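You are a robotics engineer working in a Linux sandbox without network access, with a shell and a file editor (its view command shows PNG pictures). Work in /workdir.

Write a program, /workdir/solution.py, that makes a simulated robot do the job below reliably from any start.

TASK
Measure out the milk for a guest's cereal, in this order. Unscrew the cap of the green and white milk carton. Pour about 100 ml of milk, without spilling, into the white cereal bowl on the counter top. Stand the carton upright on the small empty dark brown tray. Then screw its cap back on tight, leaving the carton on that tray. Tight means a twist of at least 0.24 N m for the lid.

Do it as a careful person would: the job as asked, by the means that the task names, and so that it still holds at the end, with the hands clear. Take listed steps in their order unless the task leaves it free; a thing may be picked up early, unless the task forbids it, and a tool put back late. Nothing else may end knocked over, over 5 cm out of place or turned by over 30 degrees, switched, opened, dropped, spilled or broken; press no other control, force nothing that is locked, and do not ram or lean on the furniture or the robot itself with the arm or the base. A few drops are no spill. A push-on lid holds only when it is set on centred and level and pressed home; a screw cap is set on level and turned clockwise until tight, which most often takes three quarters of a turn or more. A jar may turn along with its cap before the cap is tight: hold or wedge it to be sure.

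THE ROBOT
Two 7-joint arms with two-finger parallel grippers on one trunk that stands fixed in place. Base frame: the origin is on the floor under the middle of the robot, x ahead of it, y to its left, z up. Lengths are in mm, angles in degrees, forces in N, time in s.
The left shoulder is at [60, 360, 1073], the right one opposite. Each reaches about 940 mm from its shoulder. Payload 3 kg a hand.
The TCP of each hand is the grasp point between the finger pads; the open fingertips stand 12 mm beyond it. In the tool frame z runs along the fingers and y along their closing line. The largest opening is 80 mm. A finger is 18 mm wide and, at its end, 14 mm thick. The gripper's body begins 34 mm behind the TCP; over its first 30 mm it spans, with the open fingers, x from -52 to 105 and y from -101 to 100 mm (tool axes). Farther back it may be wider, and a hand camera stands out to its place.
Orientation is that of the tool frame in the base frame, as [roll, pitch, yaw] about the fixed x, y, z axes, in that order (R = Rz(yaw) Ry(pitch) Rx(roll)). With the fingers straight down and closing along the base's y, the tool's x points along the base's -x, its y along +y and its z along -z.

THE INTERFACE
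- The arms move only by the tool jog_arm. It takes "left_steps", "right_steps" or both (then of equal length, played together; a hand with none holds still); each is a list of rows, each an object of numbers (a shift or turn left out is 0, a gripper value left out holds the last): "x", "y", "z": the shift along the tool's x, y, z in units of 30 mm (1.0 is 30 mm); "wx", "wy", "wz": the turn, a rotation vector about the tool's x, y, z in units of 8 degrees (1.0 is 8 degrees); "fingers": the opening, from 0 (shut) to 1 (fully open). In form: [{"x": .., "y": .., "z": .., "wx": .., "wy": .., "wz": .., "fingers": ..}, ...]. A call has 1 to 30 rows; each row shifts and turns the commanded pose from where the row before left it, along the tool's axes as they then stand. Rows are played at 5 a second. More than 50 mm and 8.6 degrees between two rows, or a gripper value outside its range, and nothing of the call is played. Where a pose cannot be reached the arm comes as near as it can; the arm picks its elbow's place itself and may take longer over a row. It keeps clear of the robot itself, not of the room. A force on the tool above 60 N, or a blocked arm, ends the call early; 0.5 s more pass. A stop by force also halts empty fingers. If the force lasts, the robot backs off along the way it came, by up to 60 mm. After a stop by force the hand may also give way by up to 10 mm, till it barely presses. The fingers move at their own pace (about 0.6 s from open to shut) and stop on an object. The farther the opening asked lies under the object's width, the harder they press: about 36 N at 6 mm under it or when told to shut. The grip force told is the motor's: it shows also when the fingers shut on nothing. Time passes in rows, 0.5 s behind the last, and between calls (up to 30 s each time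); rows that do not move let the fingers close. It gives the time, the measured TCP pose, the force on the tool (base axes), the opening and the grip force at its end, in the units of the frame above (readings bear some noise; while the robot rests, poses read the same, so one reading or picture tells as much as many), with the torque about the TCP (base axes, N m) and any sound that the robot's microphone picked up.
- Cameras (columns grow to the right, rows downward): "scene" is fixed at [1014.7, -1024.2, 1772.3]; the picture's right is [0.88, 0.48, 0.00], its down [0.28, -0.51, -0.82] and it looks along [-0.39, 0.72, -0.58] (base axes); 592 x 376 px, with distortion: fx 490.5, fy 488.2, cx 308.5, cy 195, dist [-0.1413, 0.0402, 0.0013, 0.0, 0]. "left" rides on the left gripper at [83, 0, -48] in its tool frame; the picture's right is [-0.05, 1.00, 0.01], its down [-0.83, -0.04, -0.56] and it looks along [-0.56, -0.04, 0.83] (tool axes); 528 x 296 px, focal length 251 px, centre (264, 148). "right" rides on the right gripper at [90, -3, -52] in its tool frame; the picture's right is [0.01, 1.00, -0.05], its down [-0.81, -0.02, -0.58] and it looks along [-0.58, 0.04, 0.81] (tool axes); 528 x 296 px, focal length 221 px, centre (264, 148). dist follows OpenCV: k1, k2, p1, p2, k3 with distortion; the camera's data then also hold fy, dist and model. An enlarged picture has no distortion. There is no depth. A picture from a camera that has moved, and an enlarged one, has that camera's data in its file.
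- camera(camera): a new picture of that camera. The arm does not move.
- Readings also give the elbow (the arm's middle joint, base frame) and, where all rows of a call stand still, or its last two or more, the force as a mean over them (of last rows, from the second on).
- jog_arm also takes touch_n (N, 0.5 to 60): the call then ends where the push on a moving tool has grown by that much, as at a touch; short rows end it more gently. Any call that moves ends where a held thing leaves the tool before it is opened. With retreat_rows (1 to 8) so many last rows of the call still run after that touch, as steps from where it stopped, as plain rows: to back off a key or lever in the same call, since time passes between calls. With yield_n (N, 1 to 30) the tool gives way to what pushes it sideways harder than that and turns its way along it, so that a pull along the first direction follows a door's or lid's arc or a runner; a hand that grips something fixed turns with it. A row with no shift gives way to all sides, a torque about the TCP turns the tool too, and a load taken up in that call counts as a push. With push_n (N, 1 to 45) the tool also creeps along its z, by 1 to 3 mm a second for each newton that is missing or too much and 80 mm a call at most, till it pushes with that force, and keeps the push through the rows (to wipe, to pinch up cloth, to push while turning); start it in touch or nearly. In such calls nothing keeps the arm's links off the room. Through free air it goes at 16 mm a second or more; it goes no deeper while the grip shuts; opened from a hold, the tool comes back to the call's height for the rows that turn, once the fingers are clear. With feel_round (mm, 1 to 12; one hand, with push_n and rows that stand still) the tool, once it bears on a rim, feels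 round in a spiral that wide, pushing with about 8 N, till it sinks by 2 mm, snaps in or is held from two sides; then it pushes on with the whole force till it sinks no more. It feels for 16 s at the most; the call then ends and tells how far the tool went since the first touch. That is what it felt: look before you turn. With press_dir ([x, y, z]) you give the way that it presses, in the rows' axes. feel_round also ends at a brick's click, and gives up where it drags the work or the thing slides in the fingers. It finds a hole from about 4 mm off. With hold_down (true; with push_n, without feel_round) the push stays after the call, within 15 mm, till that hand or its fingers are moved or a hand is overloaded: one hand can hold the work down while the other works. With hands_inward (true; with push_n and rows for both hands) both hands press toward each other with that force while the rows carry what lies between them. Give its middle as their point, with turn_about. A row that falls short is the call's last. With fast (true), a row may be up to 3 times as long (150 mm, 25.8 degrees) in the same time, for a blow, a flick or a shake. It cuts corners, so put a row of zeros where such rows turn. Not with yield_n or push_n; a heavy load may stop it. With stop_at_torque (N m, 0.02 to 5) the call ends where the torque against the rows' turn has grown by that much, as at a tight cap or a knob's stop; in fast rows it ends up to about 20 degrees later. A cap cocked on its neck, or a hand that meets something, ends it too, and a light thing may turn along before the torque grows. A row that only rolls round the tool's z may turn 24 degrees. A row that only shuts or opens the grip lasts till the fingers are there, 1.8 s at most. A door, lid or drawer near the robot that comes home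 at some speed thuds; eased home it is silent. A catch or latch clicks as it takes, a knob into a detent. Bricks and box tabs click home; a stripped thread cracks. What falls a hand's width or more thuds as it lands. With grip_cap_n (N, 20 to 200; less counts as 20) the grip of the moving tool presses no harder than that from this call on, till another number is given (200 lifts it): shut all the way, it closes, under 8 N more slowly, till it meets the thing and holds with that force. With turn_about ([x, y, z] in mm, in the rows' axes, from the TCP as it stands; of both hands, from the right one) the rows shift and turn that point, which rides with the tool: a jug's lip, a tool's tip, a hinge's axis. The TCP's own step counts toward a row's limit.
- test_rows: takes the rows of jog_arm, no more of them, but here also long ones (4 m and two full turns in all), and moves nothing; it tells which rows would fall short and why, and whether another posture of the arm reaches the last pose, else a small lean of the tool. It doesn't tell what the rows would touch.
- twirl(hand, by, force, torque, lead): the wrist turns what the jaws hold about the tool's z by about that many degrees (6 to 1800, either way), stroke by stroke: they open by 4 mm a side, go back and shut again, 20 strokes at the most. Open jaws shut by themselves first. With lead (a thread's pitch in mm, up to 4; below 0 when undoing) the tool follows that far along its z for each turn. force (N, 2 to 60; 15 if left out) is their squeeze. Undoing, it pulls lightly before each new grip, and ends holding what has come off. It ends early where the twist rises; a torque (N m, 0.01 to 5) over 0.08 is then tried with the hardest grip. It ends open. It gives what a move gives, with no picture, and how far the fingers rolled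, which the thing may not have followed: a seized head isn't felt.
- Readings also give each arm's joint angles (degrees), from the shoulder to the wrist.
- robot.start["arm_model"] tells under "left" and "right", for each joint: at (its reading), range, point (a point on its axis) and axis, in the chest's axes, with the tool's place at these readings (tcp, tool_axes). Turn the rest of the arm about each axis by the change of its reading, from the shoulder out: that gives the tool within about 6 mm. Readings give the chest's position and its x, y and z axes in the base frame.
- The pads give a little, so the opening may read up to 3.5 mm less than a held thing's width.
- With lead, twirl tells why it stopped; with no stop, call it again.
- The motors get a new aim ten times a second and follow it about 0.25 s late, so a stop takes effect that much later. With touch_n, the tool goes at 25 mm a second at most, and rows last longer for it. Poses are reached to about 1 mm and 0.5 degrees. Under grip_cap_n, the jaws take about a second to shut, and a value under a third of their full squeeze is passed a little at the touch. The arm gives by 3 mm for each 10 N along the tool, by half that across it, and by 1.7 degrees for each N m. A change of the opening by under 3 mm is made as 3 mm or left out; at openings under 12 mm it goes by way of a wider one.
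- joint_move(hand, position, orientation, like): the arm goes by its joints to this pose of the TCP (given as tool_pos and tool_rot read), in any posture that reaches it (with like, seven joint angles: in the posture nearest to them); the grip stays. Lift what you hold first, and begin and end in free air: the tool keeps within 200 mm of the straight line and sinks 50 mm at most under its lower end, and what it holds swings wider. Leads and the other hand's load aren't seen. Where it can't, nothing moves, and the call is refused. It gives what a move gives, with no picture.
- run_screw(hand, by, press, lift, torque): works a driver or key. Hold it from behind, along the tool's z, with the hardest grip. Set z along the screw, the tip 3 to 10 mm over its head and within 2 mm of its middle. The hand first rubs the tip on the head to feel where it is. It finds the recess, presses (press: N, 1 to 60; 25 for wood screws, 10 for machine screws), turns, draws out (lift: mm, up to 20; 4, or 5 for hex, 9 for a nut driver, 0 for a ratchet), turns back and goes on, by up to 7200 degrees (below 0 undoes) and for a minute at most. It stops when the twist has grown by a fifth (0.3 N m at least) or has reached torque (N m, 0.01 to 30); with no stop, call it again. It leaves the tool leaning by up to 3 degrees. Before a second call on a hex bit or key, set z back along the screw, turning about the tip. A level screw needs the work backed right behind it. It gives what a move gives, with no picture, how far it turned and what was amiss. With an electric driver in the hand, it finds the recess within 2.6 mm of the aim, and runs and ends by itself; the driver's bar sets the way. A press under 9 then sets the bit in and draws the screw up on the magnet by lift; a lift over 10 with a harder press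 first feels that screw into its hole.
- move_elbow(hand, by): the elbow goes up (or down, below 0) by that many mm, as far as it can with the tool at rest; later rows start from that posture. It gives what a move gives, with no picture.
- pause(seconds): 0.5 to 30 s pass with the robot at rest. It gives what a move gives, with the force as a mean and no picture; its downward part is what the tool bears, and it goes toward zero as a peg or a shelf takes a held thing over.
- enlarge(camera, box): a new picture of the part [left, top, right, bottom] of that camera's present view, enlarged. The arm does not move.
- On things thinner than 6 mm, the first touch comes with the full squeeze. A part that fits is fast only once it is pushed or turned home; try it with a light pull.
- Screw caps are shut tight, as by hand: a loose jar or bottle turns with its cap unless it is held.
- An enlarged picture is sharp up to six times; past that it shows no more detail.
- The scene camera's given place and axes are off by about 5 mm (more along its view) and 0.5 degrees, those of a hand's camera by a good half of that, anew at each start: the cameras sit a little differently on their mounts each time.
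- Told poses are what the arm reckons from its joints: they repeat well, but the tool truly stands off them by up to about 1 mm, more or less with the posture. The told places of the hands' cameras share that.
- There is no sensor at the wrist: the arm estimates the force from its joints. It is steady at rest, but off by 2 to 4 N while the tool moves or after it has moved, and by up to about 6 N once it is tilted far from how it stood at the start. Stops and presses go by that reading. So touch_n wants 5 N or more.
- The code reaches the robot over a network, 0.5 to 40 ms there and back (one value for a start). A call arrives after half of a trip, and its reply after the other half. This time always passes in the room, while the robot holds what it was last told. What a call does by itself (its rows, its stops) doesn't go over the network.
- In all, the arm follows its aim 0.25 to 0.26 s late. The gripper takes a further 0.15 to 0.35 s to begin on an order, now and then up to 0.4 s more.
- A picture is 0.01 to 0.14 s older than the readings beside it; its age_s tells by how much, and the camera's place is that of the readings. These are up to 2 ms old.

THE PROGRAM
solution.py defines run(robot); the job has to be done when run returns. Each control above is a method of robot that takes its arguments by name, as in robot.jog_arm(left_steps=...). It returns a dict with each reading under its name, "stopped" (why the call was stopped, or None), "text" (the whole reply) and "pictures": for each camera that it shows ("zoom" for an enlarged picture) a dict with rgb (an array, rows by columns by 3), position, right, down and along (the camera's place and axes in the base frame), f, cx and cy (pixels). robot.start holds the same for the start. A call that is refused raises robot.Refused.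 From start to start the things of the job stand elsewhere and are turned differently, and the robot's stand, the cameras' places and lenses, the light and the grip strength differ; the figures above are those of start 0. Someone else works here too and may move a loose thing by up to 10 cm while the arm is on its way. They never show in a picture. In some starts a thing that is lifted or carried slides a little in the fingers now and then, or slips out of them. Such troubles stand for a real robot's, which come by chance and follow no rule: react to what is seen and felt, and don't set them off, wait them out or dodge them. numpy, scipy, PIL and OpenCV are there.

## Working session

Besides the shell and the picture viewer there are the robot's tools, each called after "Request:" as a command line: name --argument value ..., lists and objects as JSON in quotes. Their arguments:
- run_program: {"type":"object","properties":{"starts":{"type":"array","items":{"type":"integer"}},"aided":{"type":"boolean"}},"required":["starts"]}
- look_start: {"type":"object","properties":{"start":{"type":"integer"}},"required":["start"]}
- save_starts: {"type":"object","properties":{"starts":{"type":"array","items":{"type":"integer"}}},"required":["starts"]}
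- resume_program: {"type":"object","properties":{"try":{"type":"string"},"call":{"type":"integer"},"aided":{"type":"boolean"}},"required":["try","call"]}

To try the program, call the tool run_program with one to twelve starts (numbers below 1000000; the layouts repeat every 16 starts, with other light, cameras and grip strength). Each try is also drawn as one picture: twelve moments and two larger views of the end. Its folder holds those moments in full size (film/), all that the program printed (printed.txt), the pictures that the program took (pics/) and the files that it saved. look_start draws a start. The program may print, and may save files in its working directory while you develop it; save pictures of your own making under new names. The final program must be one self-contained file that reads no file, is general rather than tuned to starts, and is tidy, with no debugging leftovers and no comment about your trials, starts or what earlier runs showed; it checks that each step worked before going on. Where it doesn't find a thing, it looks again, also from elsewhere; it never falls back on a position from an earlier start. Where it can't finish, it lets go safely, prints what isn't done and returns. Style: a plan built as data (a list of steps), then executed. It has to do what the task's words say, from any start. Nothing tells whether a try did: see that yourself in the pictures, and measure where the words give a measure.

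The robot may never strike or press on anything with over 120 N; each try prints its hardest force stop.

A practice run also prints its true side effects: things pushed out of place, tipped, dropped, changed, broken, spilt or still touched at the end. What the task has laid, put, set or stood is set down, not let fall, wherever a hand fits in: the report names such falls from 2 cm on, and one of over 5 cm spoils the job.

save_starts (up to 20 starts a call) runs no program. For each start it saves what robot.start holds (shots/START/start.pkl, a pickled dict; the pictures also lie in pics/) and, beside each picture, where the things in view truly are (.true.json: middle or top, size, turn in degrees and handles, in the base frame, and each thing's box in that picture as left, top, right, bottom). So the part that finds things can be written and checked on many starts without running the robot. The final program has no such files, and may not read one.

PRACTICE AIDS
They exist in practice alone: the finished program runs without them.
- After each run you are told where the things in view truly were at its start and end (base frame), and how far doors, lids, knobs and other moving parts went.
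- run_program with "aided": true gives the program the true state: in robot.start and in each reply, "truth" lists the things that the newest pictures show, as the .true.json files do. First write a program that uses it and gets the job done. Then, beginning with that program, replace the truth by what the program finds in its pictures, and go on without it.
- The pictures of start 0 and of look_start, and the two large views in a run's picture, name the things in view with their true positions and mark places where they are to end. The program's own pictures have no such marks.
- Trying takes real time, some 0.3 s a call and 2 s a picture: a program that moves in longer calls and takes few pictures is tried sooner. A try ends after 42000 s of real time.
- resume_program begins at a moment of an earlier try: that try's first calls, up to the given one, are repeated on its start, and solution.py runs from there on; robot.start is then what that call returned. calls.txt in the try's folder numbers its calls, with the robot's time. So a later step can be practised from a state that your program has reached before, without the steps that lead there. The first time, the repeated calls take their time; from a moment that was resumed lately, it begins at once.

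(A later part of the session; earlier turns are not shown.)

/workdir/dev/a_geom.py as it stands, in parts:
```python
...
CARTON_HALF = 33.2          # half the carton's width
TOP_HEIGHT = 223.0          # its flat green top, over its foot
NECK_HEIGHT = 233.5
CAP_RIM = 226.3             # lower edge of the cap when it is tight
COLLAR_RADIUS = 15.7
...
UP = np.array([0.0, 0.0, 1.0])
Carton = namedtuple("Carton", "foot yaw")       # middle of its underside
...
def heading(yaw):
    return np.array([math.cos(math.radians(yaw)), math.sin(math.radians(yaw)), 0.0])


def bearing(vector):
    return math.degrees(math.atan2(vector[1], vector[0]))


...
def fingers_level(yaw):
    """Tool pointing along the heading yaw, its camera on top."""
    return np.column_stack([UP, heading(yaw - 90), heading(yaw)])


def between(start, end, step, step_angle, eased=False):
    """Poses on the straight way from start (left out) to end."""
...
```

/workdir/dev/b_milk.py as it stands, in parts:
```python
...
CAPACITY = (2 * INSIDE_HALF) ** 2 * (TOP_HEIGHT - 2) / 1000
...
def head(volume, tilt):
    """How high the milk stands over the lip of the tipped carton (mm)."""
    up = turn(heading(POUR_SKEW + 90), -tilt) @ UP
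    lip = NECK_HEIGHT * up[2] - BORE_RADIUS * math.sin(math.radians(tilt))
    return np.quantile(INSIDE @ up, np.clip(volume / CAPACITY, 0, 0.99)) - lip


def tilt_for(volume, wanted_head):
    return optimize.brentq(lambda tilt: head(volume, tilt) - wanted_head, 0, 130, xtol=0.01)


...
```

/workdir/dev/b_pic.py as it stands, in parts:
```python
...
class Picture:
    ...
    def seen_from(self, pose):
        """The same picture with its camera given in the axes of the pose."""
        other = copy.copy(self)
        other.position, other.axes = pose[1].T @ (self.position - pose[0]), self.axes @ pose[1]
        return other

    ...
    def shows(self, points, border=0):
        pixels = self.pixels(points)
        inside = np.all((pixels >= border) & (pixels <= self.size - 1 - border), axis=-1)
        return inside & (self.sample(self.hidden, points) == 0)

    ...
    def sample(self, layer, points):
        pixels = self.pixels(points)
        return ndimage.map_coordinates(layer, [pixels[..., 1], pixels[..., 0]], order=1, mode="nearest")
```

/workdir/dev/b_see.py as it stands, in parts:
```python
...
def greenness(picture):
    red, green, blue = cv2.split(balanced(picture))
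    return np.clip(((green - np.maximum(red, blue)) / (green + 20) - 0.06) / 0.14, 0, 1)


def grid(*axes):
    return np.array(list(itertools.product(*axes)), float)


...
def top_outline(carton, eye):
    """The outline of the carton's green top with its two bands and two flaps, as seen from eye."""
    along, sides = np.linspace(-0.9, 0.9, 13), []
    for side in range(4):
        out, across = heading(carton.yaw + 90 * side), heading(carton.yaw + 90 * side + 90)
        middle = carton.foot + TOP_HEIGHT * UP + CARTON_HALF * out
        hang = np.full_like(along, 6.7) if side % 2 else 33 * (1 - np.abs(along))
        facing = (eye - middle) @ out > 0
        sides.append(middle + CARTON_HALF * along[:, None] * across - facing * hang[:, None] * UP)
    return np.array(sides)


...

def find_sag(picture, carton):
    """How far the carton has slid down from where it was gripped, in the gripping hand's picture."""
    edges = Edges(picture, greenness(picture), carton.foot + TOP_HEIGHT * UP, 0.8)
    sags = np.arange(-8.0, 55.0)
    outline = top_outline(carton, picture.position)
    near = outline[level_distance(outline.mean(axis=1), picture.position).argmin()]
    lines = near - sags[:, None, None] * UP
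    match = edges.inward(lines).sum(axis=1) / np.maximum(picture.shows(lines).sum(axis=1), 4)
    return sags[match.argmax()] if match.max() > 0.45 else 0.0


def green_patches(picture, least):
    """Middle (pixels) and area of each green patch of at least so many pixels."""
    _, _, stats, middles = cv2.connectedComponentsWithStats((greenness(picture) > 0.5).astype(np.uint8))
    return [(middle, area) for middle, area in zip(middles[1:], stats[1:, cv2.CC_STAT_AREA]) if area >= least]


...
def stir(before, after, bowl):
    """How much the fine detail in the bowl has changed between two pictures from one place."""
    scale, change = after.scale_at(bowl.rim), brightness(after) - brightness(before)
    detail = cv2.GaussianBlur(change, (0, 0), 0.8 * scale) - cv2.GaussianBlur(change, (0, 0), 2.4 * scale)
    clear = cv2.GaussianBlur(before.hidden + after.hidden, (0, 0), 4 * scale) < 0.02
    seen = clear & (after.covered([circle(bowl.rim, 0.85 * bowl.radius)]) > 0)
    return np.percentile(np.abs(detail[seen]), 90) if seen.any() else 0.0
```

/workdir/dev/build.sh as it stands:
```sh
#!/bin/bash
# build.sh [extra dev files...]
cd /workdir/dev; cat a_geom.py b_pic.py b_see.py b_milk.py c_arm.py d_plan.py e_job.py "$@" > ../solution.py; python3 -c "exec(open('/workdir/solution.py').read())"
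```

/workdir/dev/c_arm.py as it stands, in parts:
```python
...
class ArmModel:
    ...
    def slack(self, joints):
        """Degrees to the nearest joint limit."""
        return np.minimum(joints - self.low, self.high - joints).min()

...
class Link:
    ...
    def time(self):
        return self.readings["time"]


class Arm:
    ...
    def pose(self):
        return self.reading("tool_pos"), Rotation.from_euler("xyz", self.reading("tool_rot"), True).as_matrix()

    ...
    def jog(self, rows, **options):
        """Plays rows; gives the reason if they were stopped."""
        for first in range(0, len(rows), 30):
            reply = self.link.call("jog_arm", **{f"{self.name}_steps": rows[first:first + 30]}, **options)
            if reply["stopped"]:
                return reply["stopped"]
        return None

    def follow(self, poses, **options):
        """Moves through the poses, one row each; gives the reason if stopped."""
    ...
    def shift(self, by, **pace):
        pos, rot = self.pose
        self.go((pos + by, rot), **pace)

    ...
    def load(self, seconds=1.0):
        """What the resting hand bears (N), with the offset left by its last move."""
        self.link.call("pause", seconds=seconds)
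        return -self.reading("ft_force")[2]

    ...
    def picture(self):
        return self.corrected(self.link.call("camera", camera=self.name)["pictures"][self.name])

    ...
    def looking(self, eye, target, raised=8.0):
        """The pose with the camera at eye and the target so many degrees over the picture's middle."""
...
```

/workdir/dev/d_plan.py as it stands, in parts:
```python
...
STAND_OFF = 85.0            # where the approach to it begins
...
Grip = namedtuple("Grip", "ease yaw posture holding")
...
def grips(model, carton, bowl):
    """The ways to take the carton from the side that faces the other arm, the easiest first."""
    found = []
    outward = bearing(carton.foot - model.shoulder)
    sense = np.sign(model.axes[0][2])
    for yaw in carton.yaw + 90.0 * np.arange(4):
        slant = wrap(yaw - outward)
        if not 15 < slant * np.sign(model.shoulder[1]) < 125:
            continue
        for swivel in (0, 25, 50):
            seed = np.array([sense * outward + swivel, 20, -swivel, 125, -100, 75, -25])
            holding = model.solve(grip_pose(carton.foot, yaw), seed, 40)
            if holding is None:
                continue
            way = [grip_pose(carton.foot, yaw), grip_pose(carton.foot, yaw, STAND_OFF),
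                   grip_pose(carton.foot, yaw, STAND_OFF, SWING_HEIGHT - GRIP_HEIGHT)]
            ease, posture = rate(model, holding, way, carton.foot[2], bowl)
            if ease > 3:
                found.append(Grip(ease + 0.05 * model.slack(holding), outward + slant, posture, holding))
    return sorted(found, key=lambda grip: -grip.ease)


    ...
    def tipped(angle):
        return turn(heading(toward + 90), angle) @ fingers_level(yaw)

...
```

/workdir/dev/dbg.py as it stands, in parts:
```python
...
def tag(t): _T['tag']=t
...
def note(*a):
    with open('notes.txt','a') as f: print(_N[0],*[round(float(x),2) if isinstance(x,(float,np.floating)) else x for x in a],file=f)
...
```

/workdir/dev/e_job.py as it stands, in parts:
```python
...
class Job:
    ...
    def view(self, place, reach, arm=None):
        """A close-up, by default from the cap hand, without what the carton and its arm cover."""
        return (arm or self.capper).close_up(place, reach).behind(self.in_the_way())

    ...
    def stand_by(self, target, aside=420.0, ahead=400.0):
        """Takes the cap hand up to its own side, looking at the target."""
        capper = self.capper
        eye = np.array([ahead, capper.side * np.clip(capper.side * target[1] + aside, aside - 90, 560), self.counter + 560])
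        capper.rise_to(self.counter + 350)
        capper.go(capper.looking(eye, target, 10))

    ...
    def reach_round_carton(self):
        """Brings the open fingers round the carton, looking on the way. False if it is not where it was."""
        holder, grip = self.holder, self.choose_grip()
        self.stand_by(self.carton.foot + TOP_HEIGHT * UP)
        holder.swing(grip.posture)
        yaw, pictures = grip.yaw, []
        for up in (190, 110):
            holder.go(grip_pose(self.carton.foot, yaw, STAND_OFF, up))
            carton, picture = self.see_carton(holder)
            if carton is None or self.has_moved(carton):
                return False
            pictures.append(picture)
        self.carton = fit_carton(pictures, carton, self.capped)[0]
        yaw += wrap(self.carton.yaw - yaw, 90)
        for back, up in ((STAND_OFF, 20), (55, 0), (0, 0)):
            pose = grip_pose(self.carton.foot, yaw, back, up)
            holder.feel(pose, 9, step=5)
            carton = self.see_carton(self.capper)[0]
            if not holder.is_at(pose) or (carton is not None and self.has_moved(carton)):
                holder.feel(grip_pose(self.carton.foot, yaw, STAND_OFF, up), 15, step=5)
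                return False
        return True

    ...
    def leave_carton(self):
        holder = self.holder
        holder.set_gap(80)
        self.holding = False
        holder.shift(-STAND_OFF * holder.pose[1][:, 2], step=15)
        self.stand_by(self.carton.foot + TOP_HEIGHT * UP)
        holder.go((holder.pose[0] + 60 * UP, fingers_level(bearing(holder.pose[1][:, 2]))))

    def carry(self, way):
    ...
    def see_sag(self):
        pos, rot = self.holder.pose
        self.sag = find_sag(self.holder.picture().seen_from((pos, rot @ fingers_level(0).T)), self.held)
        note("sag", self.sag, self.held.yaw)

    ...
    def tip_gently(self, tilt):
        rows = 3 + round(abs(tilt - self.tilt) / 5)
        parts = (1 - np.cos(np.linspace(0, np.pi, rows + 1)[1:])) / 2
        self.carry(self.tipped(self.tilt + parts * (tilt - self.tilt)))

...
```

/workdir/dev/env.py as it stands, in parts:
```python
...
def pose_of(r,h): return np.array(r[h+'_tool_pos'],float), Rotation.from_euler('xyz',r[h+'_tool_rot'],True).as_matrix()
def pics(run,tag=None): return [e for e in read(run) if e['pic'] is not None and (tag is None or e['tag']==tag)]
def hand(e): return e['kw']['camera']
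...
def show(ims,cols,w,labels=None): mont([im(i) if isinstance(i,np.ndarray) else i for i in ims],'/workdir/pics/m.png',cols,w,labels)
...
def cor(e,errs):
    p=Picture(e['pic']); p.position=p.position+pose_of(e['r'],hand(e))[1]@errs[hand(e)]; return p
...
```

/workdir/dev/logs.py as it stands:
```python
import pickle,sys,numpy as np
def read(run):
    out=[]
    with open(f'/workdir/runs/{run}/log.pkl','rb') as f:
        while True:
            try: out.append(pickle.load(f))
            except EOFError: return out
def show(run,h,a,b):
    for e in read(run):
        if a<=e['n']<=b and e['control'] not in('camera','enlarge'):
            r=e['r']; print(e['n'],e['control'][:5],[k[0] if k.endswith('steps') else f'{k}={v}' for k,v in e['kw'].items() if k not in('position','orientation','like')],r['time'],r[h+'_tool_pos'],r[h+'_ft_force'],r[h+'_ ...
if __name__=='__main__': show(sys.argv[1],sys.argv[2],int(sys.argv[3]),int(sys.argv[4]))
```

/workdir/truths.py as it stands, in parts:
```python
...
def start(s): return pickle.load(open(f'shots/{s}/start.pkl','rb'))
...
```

```bash
cd /workdir; for s in 3 9 10 4 12 14; do echo == $s; grep -v DONE runs/010_start$s/notes.txt | sed 's/it has come off its thread and is still held/off/; s/the twist at the wrist rose to the torque asked for/tight/' | tr '\n' '|'; echo; done; cat > /tmp/a.py <<'E'
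exec(open('/workdir/dev/env.py').read())
for e in read('010_start3')[-4:]:
    print(e['n'],e['r']['right_tool_pos'],e['r']['right_joint angles'],e['r']['left_joint angles'],[l for l in e['text'].split('\n') if 'reach' in l or 'stop' in l])
for e in read('010_start10')[10:15]:
    print(e['n'],e['control'],e['r']['right_tool_pos'],e['r']['right_joint angles'],[l for l in e['text'].split('\n') if 'reach' in l or 'stop' in l])
ims=[];lab=[]
for r in ('010_start9','010_start4','010_start3','010_start10'):
    P=[e for e in pics(r) if e['control']=='camera' and hand(e)=='right' and e['tag']!='survey']
    for i in np.linspace(0,len(P)-1,4).astype(int): ims.append(np.array(P[i]['pic']['rgb'])); lab.append(r+' '+str(P[i]['n']))
show(ims,4,340,lab)
E
python3 /tmp/a.py
```

```text
== 3
35 unscrew off -411.0|41 sag 0.0 0.0|43 sag 0.0 0.0|45 bowl there 0.78 [-0.3  0.4  0. ]|46 sag 0.0 0.0|49 sag 0.0 0.0|51 stir 42 2.22|52 sag 0.0 0.0|54 stir 48 2.33|56 sag 0.0 0.0|61 sag 0.0 0.0|63 sag 0.0 0.0|65 tray there 0.89 [ 0.6 -0.7  0. ]|71 tray there 0.88 [ 0.3 -1.   0. ]|78 seated [  0.4   0.  240.9]|79 screw tight 285.0|
== 9
24 sag 0.0 90.0|26 sag 0.0 90.0|27 carry stopped stopped in row 4 (right hand): the held thing left the tool; the commanded pose is now the measured one|28 SLIP 26.6|49 sag 0.0 90.0|51 sag 0.0 90.0|66 unscrew off -421.0|72 sag 5.0 90.0|74 sag 5.0 90.0|76 bowl there 0.71 [-1.6 -0.3  0. ]|77 sag 5.0 90.0|80 sag 5.0 90.0|82 stir 42 1.45|83 sag 0.0 90.0|85 stir 48 2.28|87 sag 5.0 90.0|89 sag 5.0 90.0|93 sag 0.0 90.0|95 tray there 0.64 [ 0.2 -0.1  0. ]|101 tray there 0.79 [-1.9  0.6  0. ]|108 seated [  0.4   0.1 236.7]|109 screw tight 275.0|
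== 10
32 unscrew off -410.0|38 sag 0.0 90.0|40 sag 0.0 90.0|42 bowl there 0.81 [ 0.8 -0.   0. ]|43 sag 0.0 90.0|46 sag 0.0 90.0|48 stir 42 1.25|49 sag 0.0 90.0|51 stir 48 1.28|53 sag 0.0 90.0|57 sag 0.0 90.0|59 sag 0.0 90.0|61 tray there 0.81 [ 0.2 -2.1  0. ]|67 tray there 0.75 [-1.1  0.3  0. ]|74 seated [  0.3   0.  236.4]|75 screw tight 272.0|
== 4
31 unscrew off -420.0|37 sag 0.0 180.0|39 sag 0.0 180.0|41 bowl there 0.6 [-1.1  0.   0. ]|42 sag 0.0 180.0|45 sag 0.0 180.0|47 stir 42 1.34|48 sag 0.0 180.0|50 stir 48 1.3|52 sag 0.0 180.0|57 sag 4.0 180.0|59 sag 4.0 180.0|61 tray there 0.87 [ 0.6 -0.7  0. ]|67 tray there 0.91 [ 0.6 -0.6  0. ]|74 seated [ -0.3   0.1 240.2]|75 screw tight 276.0|
== 12
31 unscrew off -410.0|37 sag 0.0 90.0|39 sag 0.0 90.0|41 bowl there 0.68 [ 1.1 -1.2  0. ]|42 sag 0.0 90.0|45 sag 0.0 90.0|47 stir 42 2.23|48 sag 0.0 90.0|50 stir 48 2.54|52 sag 0.0 90.0|56 sag 0.0 90.0|58 sag 0.0 90.0|60 tray there 0.77 [0.7 2.2 0. ]|66 tray there 0.72 [1.1 1.9 0. ]|73 seated [  0.6   0.2 236.4]|74 screw tight 266.0|
== 14
31 unscrew off -420.0|37 sag 0.0 90.0|39 sag 0.0 90.0|41 bowl there 0.72 [-0.7 -0.6  0. ]|42 sag 0.0 90.0|45 sag 0.0 90.0|47 stir 42 2.24|48 sag -1.0 90.0|50 stir 48 1.39|52 sag 0.0 90.0|56 sag 0.0 90.0|58 sag 0.0 90.0|60 tray there 0.64 [-0.1  0.6  0. ]|66 tray there 0.79 [-0.6  0.9  0. ]|73 seated [ -0.1   0.1 236.6]|74 screw tight 283.0|
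83 [413.4, 394.6, 1009.0] [92.3, 53.1, -27.1, 74.7, -92.9, 54.0, -48.5] [-24.7, -36.9, 15.0, 137.7, 8.7, 78.6, 36.6] []
84 [413.4, 394.6, 1009.0] [92.3, 53.1, -27.1, 74.7, -92.9, 54.0, -48.5] [-24.7, -36.9, 15.0, 137.7, 8.7, 78.6, 36.6] []
85 [413.4, 394.7, 1009.1] [92.2, 53.0, -27.0, 74.8, -92.7, 53.8, -49.1] [-24.7, -36.9, 15.0, 137.6, 8.7, 78.6, 36.6] []
86 [408.9, 393.0, 1008.8] [92.8, 52.5, -27.0, 75.7, -92.8, 54.2, -48.8] [-24.7, -36.9, 15.0, 137.6, 8.7, 78.6, 36.6] ['right hand out of reach, approached as far as the arm can: row 1 (row 1: the arm would meet the other arm; short by 9.0 mm and 0.0 degrees)']
11 jog_arm [464.5, -143.3, 1397.3] [12.6, -6.4, 14.2, 75.8, 0.5, 112.6, 5.5] []
12 joint_move [430.0, -107.3, 1291.4] [44.2, -40.1, 5.5, 148.4, -98.9, 56.5, -67.8] []
13 jog_arm [429.8, -107.2, 1203.5] [42.7, -35.2, 8.6, 155.4, -104.4, 59.7, -53.9] []
14 enlarge [429.8, -107.2, 1203.5] [42.7, -35.2, 8.6, 155.4, -104.4, 59.7, -53.9] []
15 jog_arm [430.1, -108.2, 1123.7] [43.3, -26.6, 10.2, 159.5, -109.0, 65.6, -41.1] []
```

View /workdir/pics/m.png

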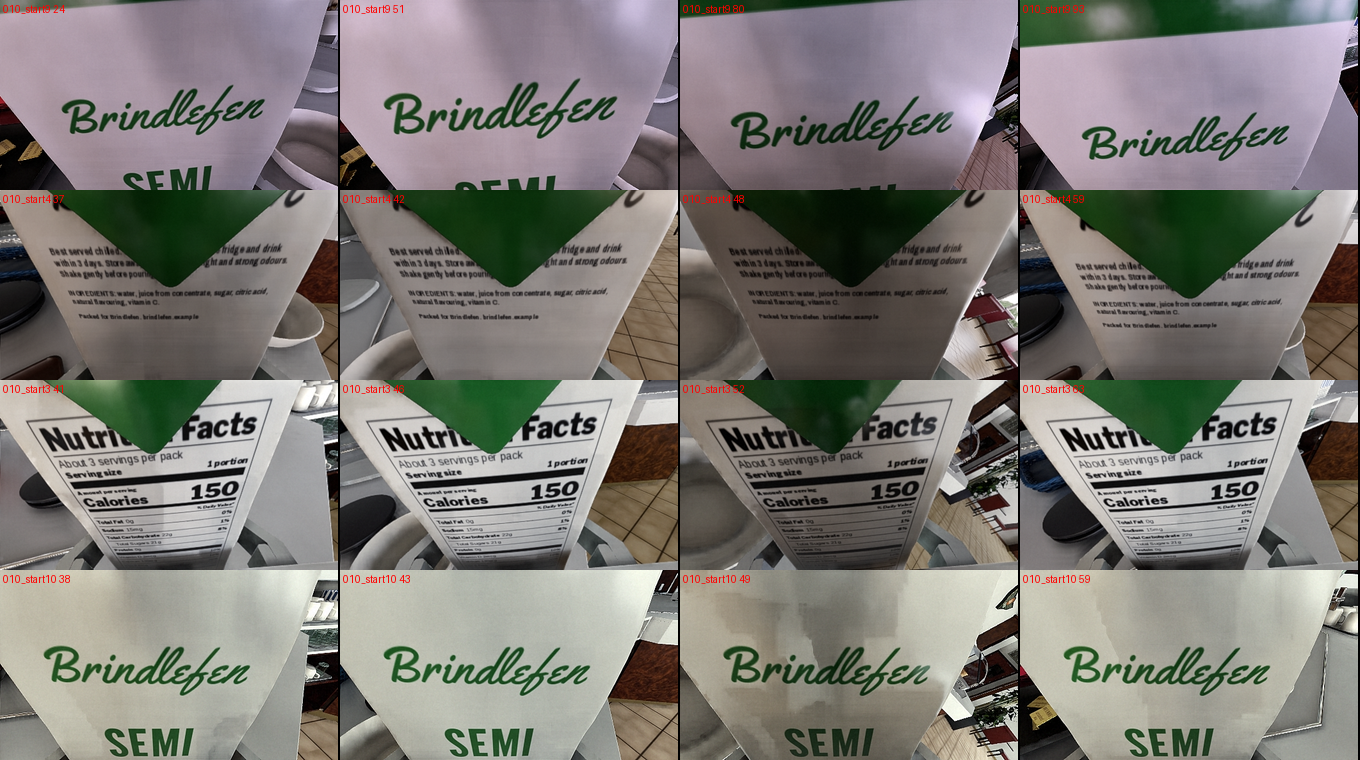

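```bash
cd /workdir/dev; python3 - <<'E'
s=open('a_geom.py').read()
s=s.replace("NECK_HEIGHT = 233.5\n","BAND_DEPTH = 6.7            # the green reaches this far down two sides ...\nFLAP_DEPTH = 33.0           # ... and, in a triangle, this far down the other two\nNECK_HEIGHT = 233.5\n")
open('a_geom.py','w').write(s)
s=open('b_see.py').read()
s=s.replace("np.full_like(along, 6.7) if side % 2 else 33 *","np.full_like(along, BAND_DEPTH) if side % 2 else FLAP_DEPTH *")
a=s.index("def find_sag("); b=s.index("def green_patches(")
s=s[:a]+'''def find_sag(picture, carton):
    """How far the carton has slid down from where it was gripped, by the green on the side that faces the hand."""
    across, sags = np.arange(-8.0, 9), np.arange(60.0)
    edge = TOP_HEIGHT - (BAND_DEPTH if carton.yaw % 180 else FLAP_DEPTH - across[-1])
    strip = carton.foot + grid([-CARTON_HALF], across, edge - sags).reshape(len(across), len(sags), 3)
    green = (picture.sample(greenness(picture), strip) > 0.4) & picture.shows(strip)
    return max(sags[green.all(axis=0)], default=0.0)


'''+s[b:]
open('b_see.py','w').write(s)
s=open('d_plan.py').read()
s=s.replace("Grip(ease + 0.05 * model.slack(holding), outward","Grip(ease + 0.05 * model.slack(holding) - 0.1 * abs(slant), outward")
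open('d_plan.py','w').write(s)
s=open('e_job.py').read()
s=s.replace('''        holder.shift(-STAND_OFF * holder.pose[1][:, 2], step=15)
        self.stand_by(self.carton.foot + TOP_HEIGHT * UP)
''','''        self.stand_by(self.carton.foot + TOP_HEIGHT * UP)
        holder.shift(-STAND_OFF * holder.pose[1][:, 2], step=15)
''')
open('e_job.py','w').write(s)
E
cat > x_pour.py <<'E'
def next_tilt(tilt,h):
    v=optimize.brentq(lambda v: head(v,tilt),1,CAPACITY) if head(CAPACITY,tilt)>0 else CAPACITY
    return tilt_for(v,h)
def experiment(self):
    holder,capper=self.holder,self.capper
    variant=int(abs(self.link.robot.start['left_tool_pos'][0])*10)%3; note('variant',variant)
    look=lambda: self.view(self.bowl.rim+8*UP,82)
    def to(t): self.carry(between(holder.pose,self.tipped([t])[0],45,8))
    def hold(n,name):
        tag(name); look()
        for i in range(n): holder.jog([{}]); look()
    tag('empty'); look(); look()
    self.see_sag(); self.tip_gently(38); tag('search'); before=look(); tilt=38; quiet=[.015]
    while tilt<98:
        if tilt<66: self.see_sag()
        tilt=min(next_tilt(tilt,3.6),tilt+7); to(tilt); pic=look(); s=stir(before,pic,self.bowl); before=pic
        note('stir',tilt,self.tilt,100*s,int(_time.time()-_T0))
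        if s>max(.05,2.2*np.median(quiet)): break
        quiet.append(s)
    self.poured=100
    tilt=next_tilt(tilt,(2,4.5,7)[variant]); to(tilt); hold((8,5,3)[variant],'flow1')
    to(tilt-15); hold(2,'rest1')
    tilt=next_tilt(tilt,(5,4,2.5)[variant]); self.carry(self.tipped([tilt-10,tilt-4,tilt]) if tilt-10-self.tilt<8 else self.tipped(np.linspace(self.tilt,tilt,6)[1:])); hold(2,'flow2')
    to(tilt-15); hold(1,'rest2')
    tag('back'); self.tip_gently(0); tag('full'); look(); look()
    home=capper.pose
    eye=self.bowl.rim+340*UP+130*heading(bearing(capper.model.shoulder-self.bowl.rim))
    capper.follow(between(capper.pose,capper.looking(eye,self.bowl.rim,12),45,8)); tag('steep'); look(); capper.picture(); capper.follow(between(capper.pose,home,45,8)); tag('after')
E
./build.sh dbg.py x_pour.py; cat > /tmp/a.py <<'E'
exec(open('/workdir/dev/env.py').read())
for s in (9,4,3,10):
    r=f'010_start{s}'; S=pickle.load(open(f'runs/{r}/state_pour_milk.pkl','rb'))
    out=[]
    for e in pics(r):
        if e['control']=='camera' and hand(e)=='right' and e['tag']!='survey':
            pos,rot=pose_of(e['r'],'right'); out.append(find_sag(cor(e,S['lens']).seen_from((pos,rot@fingers_level(0).T)),Carton(*S['held'])))
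    print(s,np.array(out),[round(e['r']['right_tool_pos'][2]-S['counter']-126,1) for e in read(r) if e['tag']=='stand_on_tray' and 'touch_n' in e['kw']])
exec(open('dev/x_pour.py').read())
t=38;T=[]
while t<98: t=min(next_tilt(t,3.6),t+7); T.append(t)
print(np.array(T))
E
python3 /tmp/a.py
```

```text
9 [0. 0. 0. 0. 0. 0. 0. 0. 0. 0. 0. 8.] [np.float64(4.6), np.float64(4.5)]
4 [0. 0. 0. 0. 0. 0. 3. 4.] [np.float64(6.0), np.float64(5.9)]
3 [0. 0. 0. 0. 0. 0. 0. 0.] [np.float64(6.1), np.float64(6.1)]
10 [0. 0. 0. 0. 0. 0. 0. 0.] [np.float64(-0.7), np.float64(-0.7)]
[43.7 49.3 54.1 58.9 63.5 67.4 70.7 73.8 76.6 78.7 80.5 82.2 83.9 85.6 87.2 88.9 90.5 92.2 93.9 95.6 97.5 99.9]
```

Request:
run_program --starts '[100,101,102,103,104,106,107,109,112,115]'

```text
start 100: the program ran to its end; ended at 209 s after 161 calls; force stops 0; side effects: none; picture: runs/011_start100/film.png
truly, at the start (base frame, mm): milk carton middle [569.0, -93.0, 989.0], turned -26.0 degrees; cereal bowl middle [613.0, -272.0, 900.0], turned -101.0 degrees; bill tray middle [607.0, 57.0, 880.0], turned -170.0 degrees; lid middle [569.0, -93.0, 1104.0], turned -26.0 degrees
truly, at the end (base frame, mm): milk carton middle [610.0, 60.0, 995.0], turned 10.0 degrees; cereal bowl middle [613.0, -272.0, 900.0], turned -101.0 degrees; bill tray middle [607.0, 57.0, 880.0], turned -170.0 degrees; lid middle [608.0, 60.0, 1109.0], turned 80.0 degrees; breakfast plate middle [550.0, -101.0, 817.0], turned -17.0 degrees; breakfast plate middle [551.0, -101.0, 808.0], turned -170.0 degrees; breakfast plate middle [551.0, -101.0, 800.0], turned -94.0 degrees; breakfast plate middle [551.0, -101.0, 791.0], turned 11.0 degrees; breakfast plate middle [550.0, -101.0, 783.0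], turned -151.0 degrees; breakfast plate middle [551.0, -101.0, 775.0], turned -124.0 degrees; breakfast plate middle [551.0, -101.0, 766.0], turned 52.0 degrees; breakfast plate middle [551.0, -101.0, 758.0], turned -54.0 degrees; breakfast plate middle [579.0, 196.0, 758.0], turned -17.0 degrees; breakfast plate middle [551.0, -102.0, 749.0], turned 33.0 degrees; breakfast plate middle [579.0, 196.0, 749.0], turned -166.0 degrees; breakfast plate middle [551.0, -102.0, 741.0], turned -170.0 degrees
truly, parts that move: single dispenser knob turns from 0 (shut) to 360 (open) degrees: -0 at the start, -0 to -0 on the way, -0 at the end
Done.

start 101: the program ran to its end; ended at 167 s after 141 calls; force stops 0; side effects: none; picture: runs/011_start101/film.png
truly, at the start (base frame, mm): milk carton middle [628.0, -59.0, 989.0], turned 22.0 degrees; cereal bowl middle [681.0, -272.0, 900.0], turned 126.0 degrees; bill tray middle [563.0, 199.0, 878.0], turned 81.0 degrees; lid middle [628.0, -59.0, 1103.0], turned 22.0 degrees; butter portion middle [745.0, 309.0, 895.0], turned -171.0 degrees
truly, at the end (base frame, mm): milk carton middle [627.0, -60.0, 989.0], turned 38.0 degrees; cereal bowl middle [681.0, -272.0, 900.0], turned 126.0 degrees; bill tray middle [563.0, 199.0, 878.0], turned 81.0 degrees; lid middle [680.0, -162.0, 878.0], turned -57.0 degrees; butter portion middle [775.0, 249.0, 884.0], turned -6.0 degrees; hopper lid middle [895.0, 99.0, 898.0], turned -84.0 degrees; hopper lid middle [895.0, 99.0, 882.0], turned -84.0 degrees; butter portion middle [802.0, 309.0, 884.0], turned -139.0 degrees
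truly, parts that move: single dispenser knob turns from 0 (shut) to 360 (open) degrees: -0 at the start, -0 to -0 on the way, -0 at the end
Could not stand the carton on the tray: the left hand did not arrive (stopped in row 3 (left hand): the held thing left the tool; the commanded pose is now the measured one).
Not done: stand the carton on the tray; screw the cap on tight; take the hands away

start 102: the program ran to its end; ended at 189 s after 141 calls; force stops 0; side effects: none; picture: runs/011_start102/film.png
truly, at the start (base frame, mm): milk carton middle [518.0, -52.0, 994.0], turned 36.0 degrees; cereal bowl middle [701.0, -19.0, 907.0], turned 179.0 degrees; bill tray middle [549.0, 172.0, 883.0], turned 95.0 degrees; lid middle [518.0, -52.0, 1108.0], turned 36.0 degrees
truly, at the end (base frame, mm): milk carton middle [551.0, 167.0, 998.0], turned 94.0 degrees; cereal bowl middle [701.0, -19.0, 907.0], turned 179.0 degrees; bill tray middle [549.0, 172.0, 883.0], turned 95.0 degrees; lid middle [551.0, 167.0, 1112.0], turned 147.0 degrees; butter portion middle [765.0, 260.0, 900.0], turned -140.0 degrees; butter portion middle [734.0, 319.0, 889.0], turned 157.0 degrees; butter portion middle [765.0, 260.0, 889.0], turned -62.0 degrees; butter portion middle [721.0, 378.0, 889.0], turned 14.0 degrees; butter tray middle [768.0, 339.0, 893.0], turned -74.0 degrees; butter portion middle [788.0, 345.0, 911.0], turned -83.0 degrees; butter portion middle [822.0, 224.0, 889.0], turned 25.0 degrees; butter portion middle [788.0, 345.0, 900.0], turned -84.0 degrees; butter portion middle [788.0, 345.0, 889.0], turned 110.0 degrees; butter portion middle [814.0, 290.0, 889.0], turned -108.0 degrees; butter portion middle [707.0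, 446.0, 889.0], turned 139.0 degrees; butter portion middle [775.0, 408.0, 900.0], turned -127.0 degrees
truly, parts that move: single dispenser knob turns from 0 (shut) to 360 (open) degrees: -0 at the start, -0 to -0 on the way, -0 at the end
Done.

start 103: the program ran to its end; ended at 201 s after 140 calls; force stops 0; side effects: none; picture: runs/011_start103/film.png
truly, at the start (base frame, mm): milk carton middle [579.0, -151.0, 1003.0], turned -6.0 degrees; cereal bowl middle [693.0, -372.0, 917.0], turned -30.0 degrees; bill tray middle [558.0, 281.0, 893.0], turned 99.0 degrees; lid middle [579.0, -151.0, 1118.0], turned -6.0 degrees; single dispenser knob middle [823.0, -604.0, 1079.0], turned to -0.0 degrees (shut 0.0, open 360.0); single cereal hopper middle [886.0, -589.0, 1224.0], turned -77.0 degrees
truly, at the end (base frame, mm): milk carton middle [563.0, 284.0, 1007.0], turned 10.0 degrees; cereal bowl middle [693.0, -372.0, 917.0], turned -30.0 degrees; bill tray middle [560.0, 282.0, 893.0], turned 99.0 degrees; lid middle [563.0, 284.0, 1122.0], turned -17.0 degrees; butter portion middle [757.0, 246.0, 899.0], turned 0.0 degrees; butter portion middle [759.0, 316.0, 899.0], turned 125.0 degrees; butter portion middle [756.0, 185.0, 899.0], turned 143.0 degrees; butter portion middle [772.0, 121.0, 910.0], turned -153.0 degrees; butter tray middle [794.0, 197.0, 903.0], turned -88.0 degrees; butter portion middle [772.0, 121.0, 899.0], turned -76.0 degrees; butter portion middle [814.0, 198.0, 921.0], turned -96.0 degrees; butter portion middle [816.0, 263.0, 910.0], turned -141.0 degrees; butter portion middle [814.0, 198.0, 910.0], turned -97.0 degrees; butter portion middle [816.0, 263.0, 899.0], turned 95.0 degrees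; butter portion middle [814.0, 198.0, 899.0], turned 96.0 degrees; butter portion middle [826.0, 138.0, 899.0], turned -122.0 degrees
truly, parts that move: single dispenser knob turns from 0 (shut) to 360 (open) degrees: -0 at the start, -0 to -0 on the way, -0 at the end
Done.

start 104: the program ran to its end; ended at 209 s after 147 calls; force stops 0; side effects: none; picture: runs/011_start104/film.png
truly, at the start (base frame, mm): milk carton middle [650.0, -29.0, 996.0], turned 164.0 degrees; cereal bowl middle [697.0, -225.0, 908.0], turned -129.0 degrees; bill tray middle [605.0, 236.0, 885.0], turned 94.0 degrees; lid middle [650.0, -29.0, 1110.0], turned 164.0 degrees
truly, at the end (base frame, mm): milk carton middle [607.0, 242.0, 1000.0], turned -176.0 degrees; cereal bowl middle [697.0, -225.0, 908.0], turned -129.0 degrees; bill tray middle [605.0, 236.0, 885.0], turned 94.0 degrees; lid middle [607.0, 242.0, 1114.0], turned -82.0 degrees; butter portion middle [783.0, 314.0, 901.0], turned -154.0 degrees; butter portion middle [783.0, 314.0, 891.0], turned -77.0 degrees; butter portion middle [769.0, 379.0, 891.0], turned 143.0 degrees; butter portion middle [830.0, 265.0, 891.0], turned 11.0 degrees; butter portion middle [770.0, 439.0, 891.0], turned -1.0 degrees; butter tray middle [806.0, 390.0, 895.0], turned -88.0 degrees; butter portion middle [838.0, 331.0, 891.0], turned -122.0 degrees; butter portion middle [826.0, 390.0, 911.0], turned -97.0 degrees; butter portion middle [826.0, 390.0, 901.0], turned -98.0 degrees; butter portion middle [826.0, 390.0, 891.0], turned 96.0 degrees; butter portion middle [773.0, 509.0, 891.0], turned 124.0 degrees; butter portion middle [830.0, 455.0, 901.0], turned -142.0 degrees
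truly, parts that move: single dispenser knob turns from 0 (shut) to 360 (open) degrees: -0 at the start, -0 to -0 on the way, -0 at the end
Done.

start 106: the program ran to its end; ended at 201 s after 140 calls; force stops 0; side effects: none; picture: runs/011_start106/film.png
truly, at the start (base frame, mm): milk carton middle [522.0, -121.0, 1006.0], turned -96.0 degrees; cereal bowl middle [773.0, -134.0, 919.0], turned -70.0 degrees; bill tray middle [537.0, 229.0, 896.0], turned -86.0 degrees; lid middle [522.0, -121.0, 1121.0], turned -96.0 degrees
truly, at the end (base frame, mm): milk carton middle [544.0, 232.0, 1010.0], turned -71.0 degrees; cereal bowl middle [773.0, -134.0, 919.0], turned -70.0 degrees; bill tray middle [537.0, 229.0, 896.0], turned -86.0 degrees; lid middle [544.0, 232.0, 1125.0], turned 21.0 degrees; butter portion middle [694.0, 346.0, 902.0], turned 164.0 degrees; butter portion middle [732.0, 292.0, 913.0], turned -132.0 degrees; butter portion middle [732.0, 292.0, 902.0], turned -55.0 degrees; butter portion middle [673.0, 403.0, 902.0], turned 21.0 degrees; butter tray middle [725.0, 371.0, 906.0], turned -67.0 degrees; butter portion middle [744.0, 379.0, 925.0], turned -75.0 degrees; butter portion middle [650.0, 469.0, 902.0], turned 146.0 degrees; butter portion middle [793.0, 264.0, 902.0], turned 33.0 degrees; butter portion middle [777.0, 328.0, 902.0], turned -101.0 degrees; butter portion middle [722.0, 440.0, 913.0], turned -120.0 degrees; butter portion middle [722.0, 440.0, 902.0], turned 117.0 degrees; hopper lid middle [807.0, 86.0, 916.0], turned -72.0 degrees
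truly, parts that move: left dispenser knob turns from 0 (shut) to 360 (open) degrees: 0 at the start, 0 to 0 on the way, 0 at the end; single dispenser knob turns from 0 (shut) to 360 (open) degrees: -0 at the start, -0 to -0 on the way, -0 at the end; right dispenser knob turns from 0 (shut) to 360 (open) degrees: 0 at the start, 0 to 0 on the way, 0 at the end
Done.

start 107: the program ran to its end; ended at 206 s after 150 calls; force stops 0; side effects: none; picture: runs/011_start107/film.png
truly, at the start (base frame, mm): milk carton middle [629.0, -30.0, 994.0], turned -150.0 degrees; cereal bowl middle [757.0, -357.0, 906.0], turned -42.0 degrees; bill tray middle [571.0, 247.0, 884.0], turned -95.0 degrees; lid middle [629.0, -30.0, 1109.0], turned -150.0 degrees
truly, at the end (base frame, mm): milk carton middle [579.0, 246.0, 998.0], turned -95.0 degrees; cereal bowl middle [757.0, -357.0, 906.0], turned -42.0 degrees; bill tray middle [571.0, 247.0, 884.0], turned -95.0 degrees; lid middle [579.0, 246.0, 1113.0], turned -40.0 degrees; butter portion middle [728.0, 384.0, 889.0], turned 28.0 degrees; butter portion middle [755.0, 331.0, 889.0], turned 171.0 degrees; butter portion middle [697.0, 447.0, 889.0], turned 153.0 degrees; butter portion middle [799.0, 281.0, 899.0], turned -125.0 degrees; butter portion middle [799.0, 281.0, 889.0], turned -48.0 degrees; butter tray middle [783.0, 358.0, 894.0], turned -60.0 degrees; butter portion middle [800.0, 368.0, 910.0], turned -68.0 degrees; butter portion middle [772.0, 427.0, 899.0], turned -113.0 degrees; butter portion middle [800.0, 368.0, 899.0], turned -70.0 degrees; butter portion middle [772.0, 427.0, 889.0], turned 123.0 degrees; butter portion middle [800.0, 368.0, 889.0], turned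 124.0 degrees; butter portion middle [839.0, 321.0, 889.0], turned -94.0 degrees
truly, parts that move: single dispenser knob turns from 0 (shut) to 360 (open) degrees: -0 at the start, -0 to -0 on the way, -0 at the end
Done.

start 109: the program ran to its end; ended at 201 s after 146 calls; force stops 0; side effects: none; picture: runs/011_start109/film.png
truly, at the start (base frame, mm): milk carton middle [572.0, -123.0, 1000.0], turned -60.0 degrees; cereal bowl middle [624.0, -423.0, 911.0], turned 49.0 degrees; bill tray middle [580.0, 109.0, 889.0], turned -101.0 degrees; lid middle [572.0, -123.0, 1114.0], turned -60.0 degrees
truly, at the end (base frame, mm): milk carton middle [578.0, 113.0, 1004.0], turned -11.0 degrees; cereal bowl middle [624.0, -423.0, 911.0], turned 49.0 degrees; bill tray middle [580.0, 108.0, 889.0], turned -101.0 degrees; lid middle [578.0, 113.0, 1118.0], turned 55.0 degrees; butter portion middle [728.0, 245.0, 894.0], turned 34.0 degrees; butter portion middle [690.0, 305.0, 894.0], turned 159.0 degrees; breakfast plate middle [595.0, 95.0, 768.0], turned -75.0 degrees; butter portion middle [761.0, 195.0, 894.0], turned 177.0 degrees; breakfast plate middle [595.0, 95.0, 751.0], turned 113.0 degrees; butter tray middle [786.0, 226.0, 899.0], turned -54.0 degrees; butter portion middle [810.0, 150.0, 905.0], turned -119.0 degrees; butter portion middle [767.0, 293.0, 905.0], turned -107.0 degrees; butter portion middle [802.0, 238.0, 916.0], turned -62.0 degrees; butter portion middle [810.0, 150.0, 894.0], turned -42.0 degrees; butter portion middle [767.0, 293.0, 894.0], turned 129.0 degrees; butter portion middle [802.0, 238.0, 905.0], turned -63.0 degrees
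truly, parts that move: single dispenser knob turns from 0 (shut) to 360 (open) degrees: -0 at the start, -0 to -0 on the way, -0 at the end
Done.

start 112: the program ran to its end; ended at 191 s after 139 calls; force stops 0; side effects: none; picture: runs/011_start112/film.png
truly, at the start (base frame, mm): milk carton middle [582.0, -145.0, 1000.0], turned -30.0 degrees; cereal bowl middle [772.0, -278.0, 913.0], turned 79.0 degrees; bill tray middle [554.0, 214.0, 890.0], turned -77.0 degrees; lid middle [582.0, -145.0, 1115.0], turned -30.0 degrees
truly, at the end (base frame, mm): milk carton middle [558.0, 218.0, 1004.0], turned 12.0 degrees; cereal bowl middle [772.0, -278.0, 913.0], turned 79.0 degrees; bill tray middle [554.0, 214.0, 890.0], turned -77.0 degrees; lid middle [558.0, 218.0, 1119.0], turned 94.0 degrees; butter portion middle [751.0, 285.0, 907.0], turned -144.0 degrees; butter portion middle [725.0, 346.0, 896.0], turned 153.0 degrees; butter portion middle [716.0, 406.0, 896.0], turned 10.0 degrees; butter tray middle [761.0, 364.0, 900.0], turned -78.0 degrees; butter portion middle [806.0, 245.0, 896.0], turned 21.0 degrees; butter portion middle [780.0, 368.0, 919.0], turned -87.0 degrees; butter portion middle [780.0, 368.0, 907.0], turned -88.0 degrees; butter portion middle [802.0, 311.0, 896.0], turned -112.0 degrees; hopper lid middle [790.0, 24.0, 910.0], turned -49.0 degrees; butter portion middle [707.0, 475.0, 896.0], turned 135.0 degrees; hopper lid middle [790.0, 24.0, 894.0], turned -49.0 degrees; butter portion middle [772.0, 432.0, 907.0], turned -132.0 degrees
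truly, parts that move: single dispenser knob turns from 0 (shut) to 360 (open) degrees: -0 at the start, -0 to -0 on the way, -0 at the end; right dispenser knob turns from 0 (shut) to 360 (open) degrees: 0 at the start, 0 to 0 on the way, 0 at the end
Done.

start 115: the program ran to its end; ended at 199 s after 147 calls; force stops 0; side effects: the hand isn't clear of open milk; picture: runs/011_start115/film.png
truly, at the start (base frame, mm): milk carton middle [610.0, 212.0, 1002.0], turned -154.0 degrees; cereal bowl middle [765.0, 263.0, 915.0], turned 108.0 degrees; bill tray middle [418.0, 393.0, 891.0], turned 105.0 degrees; lid middle [610.0, 212.0, 1116.0], turned -154.0 degrees
truly, at the end (base frame, mm): milk carton middle [423.0, 397.0, 1005.0], turned -165.0 degrees; cereal bowl middle [765.0, 263.0, 915.0], turned 108.0 degrees; bill tray middle [417.0, 393.0, 891.0], turned 105.0 degrees; lid middle [423.0, 397.0, 1120.0], turned -49.0 degrees; breakfast plate middle [547.0, 229.0, 829.0], turned 48.0 degrees; butter portion middle [457.0, 661.0, 908.0], turned -112.0 degrees; butter portion middle [457.0, 661.0, 897.0], turned -35.0 degrees; butter portion middle [524.0, 656.0, 897.0], turned 53.0 degrees; hopper lid middle [675.0, 512.0, 911.0], turned -95.0 degrees; hopper lid middle [675.0, 512.0, 895.0], turned -95.0 degrees; butter portion middle [402.0, 700.0, 897.0], turned -176.0 degrees; butter portion middle [486.0, 710.0, 897.0], turned -81.0 degrees; butter tray middle [423.0, 733.0, 901.0], turned -47.0 degrees; butter portion middle [438.0, 747.0, 919.0], turned -55.0 degrees; butter portion middle [438.0, 747.0, 908.0], turned -56.0 degrees; butter portion middle [363.0, 745.0, 897.0], turned 41.0 degrees
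truly, parts that move: single dispenser knob turns from 0 (shut) to 360 (open) degrees: -0 at the start, -0 to -0 on the way, -0 at the end; right dispenser knob turns from 0 (shut) to 360 (open) degrees: 0 at the start, 0 to 0 on the way, 0 at the end; left dispenser knob turns from 0 (shut) to 360 (open) degrees: 0 at the start, 0 to 0 on the way, 0 at the end
Could not take the hands away: the right hand did not arrive (out of reach).
Not done: take the hands away
```

```bash
cd /workdir
for s in 100 101 102 103 104 106 107 109 112 115; do echo == $s $(grep variant runs/011_start$s/notes.txt) $(grep -E "seated|screw tight|screw the" runs/011_start$s/notes.txt | sed 's/the twist at the wrist rose to the torque asked for/tight/') sag $(grep " sag" runs/011_start$s/notes.txt | awk '{print $3}' | uniq | tr '\n' ' ') wall $(grep "DONE pour" runs/011_start$s/notes.txt | awk '{print $5}'); grep stir runs/011_start$s/notes.txt | awk '{printf "%s:%s ", $4, $5}'; echo; done; cat > /tmp/a.py <<'E'
exec(open('/workdir/dev/env.py').read())
ims=[];lab=[]
for s in (100,102,103,104,109,115):
    r=f'011_start{s}'
    F=pics(r,'flow1')
    for e in [[e for e in pics(r,'search') if hand(e)=='left'][-1],F[0],F[-1],pics(r,'rest1')[-1],pics(r,'full')[-1]]:
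        ims.append(np.array(e['pic']['rgb'])[:,90:438]); lab.append(f"{s} {e['tag']}")
show(ims,5,300,lab)
E
python3 /tmp/a.py
```

```text
== 100 48 variant 0 150 seated [ -0.8 -0.2 237.5] 151 screw tight 276.0 sag 0.0 16.0 15.0 16.0 wall 3216
43.8:1.52 49.3:1.58 54.0:1.54 58.9:1.51 63.4:2.62 67.9:3.19 70.5:1.67 73.9:2.33 76.6:1.44 78.3:2.22 80.7:2.55 82.1:13.77 
== 101 44 variant 0 sag 0.0 29.0 30.0 29.0 30.0 29.0 30.0 29.0 wall 3060
43.8:1.43 49.3:1.8 54.3:1.81 58.7:1.82 63.8:1.62 67.2:1.47 70.6:1.99 74.0:2.09 76.5:2.17 78.5:2.09 80.6:1.51 82.1:6.07 
== 102 40 variant 2 130 seated [ 0.1 0.2 236.5] 131 screw tight 273.0 sag 0.0 wall 2924
43.9:0.91 49.2:0.96 54.0:1.17 58.9:0.98 63.7:1.06 67.3:1.73 70.8:1.31 73.9:1.7 76.3:0.84 78.9:0.8 80.5:2.55 82.1:9.45 
== 103 41 variant 1 129 seated [ 0.5 -0.8 241.5] 130 screw tight 428.0 sag 0.0 1.0 wall 2491
43.7:1.02 49.2:1.23 54.2:1.02 58.8:0.82 63.8:1.22 67.2:1.43 70.5:0.98 74.0:0.82 76.4:7.01 
== 104 42 variant 0 136 seated [ -0.2 0.2 237.5] 137 screw tight 266.0 sag 0.0 wall 3165
43.8:1.36 49.3:1.38 54.2:1.34 59.0:1.22 63.3:1.3 67.5:1.73 70.6:1.13 73.8:1.09 76.9:8.01 
== 106 45 variant 2 129 seated [ 0.7 0.2 235.7] 130 screw tight 265.0 sag 0.0 31.0 59.0 wall 3063
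43.8:2.06 49.1:1.9 54.2:1.84 59.0:2.12 63.6:2.28 67.3:2.15 70.8:2.02 73.9:1.89 76.5:1.95 78.4:9.22 
== 107 42 variant 0 139 seated [ 0.5 0.3 242.7] 140 screw tight 284.0 sag 0.0 wall 2918
43.7:1.3 49.4:1.41 54.2:1.63 58.8:1.45 63.4:1.3 67.8:1.42 70.4:1.3 73.9:1.05 76.5:0.97 78.7:3.98 80.6:20.74 
== 109 42 variant 2 135 seated [ -0. 0.7 240.4] 136 screw tight 265.0 sag 0.0 wall 2826
43.3:1.38 49.1:1.33 54.5:1.38 58.8:1.26 63.5:1.25 67.5:1.41 70.6:1.25 73.9:1.16 76.6:1.22 78.3:1.32 80.8:1.54 82.1:1.23 84.1:4.11 85.6:16.03 
== 112 41 variant 2 128 seated [ 0.2 0.2 236. ] 129 screw tight 273.0 sag 1.0 5.0 wall 2897
44.0:1.59 49.2:1.79 54.0:1.89 58.9:1.95 63.7:1.83 67.2:1.98 70.4:1.6 74.0:1.68 76.8:2.4 78.6:2.3 80.4:11.28 
== 115 43 variant 0 137 seated [ 0.9 -0.2 239.3] 138 screw tight 288.0 sag 1.0 30.0 31.0 30.0 31.0 30.0 29.0 30.0 31.0 43.0 wall 3236
43.9:1.41 49.4:1.67 54.0:1.6 59.2:2.76 63.2:2.37 67.6:2.51 70.9:2.63 73.7:1.65 76.4:1.64 78.7:10.67 
```

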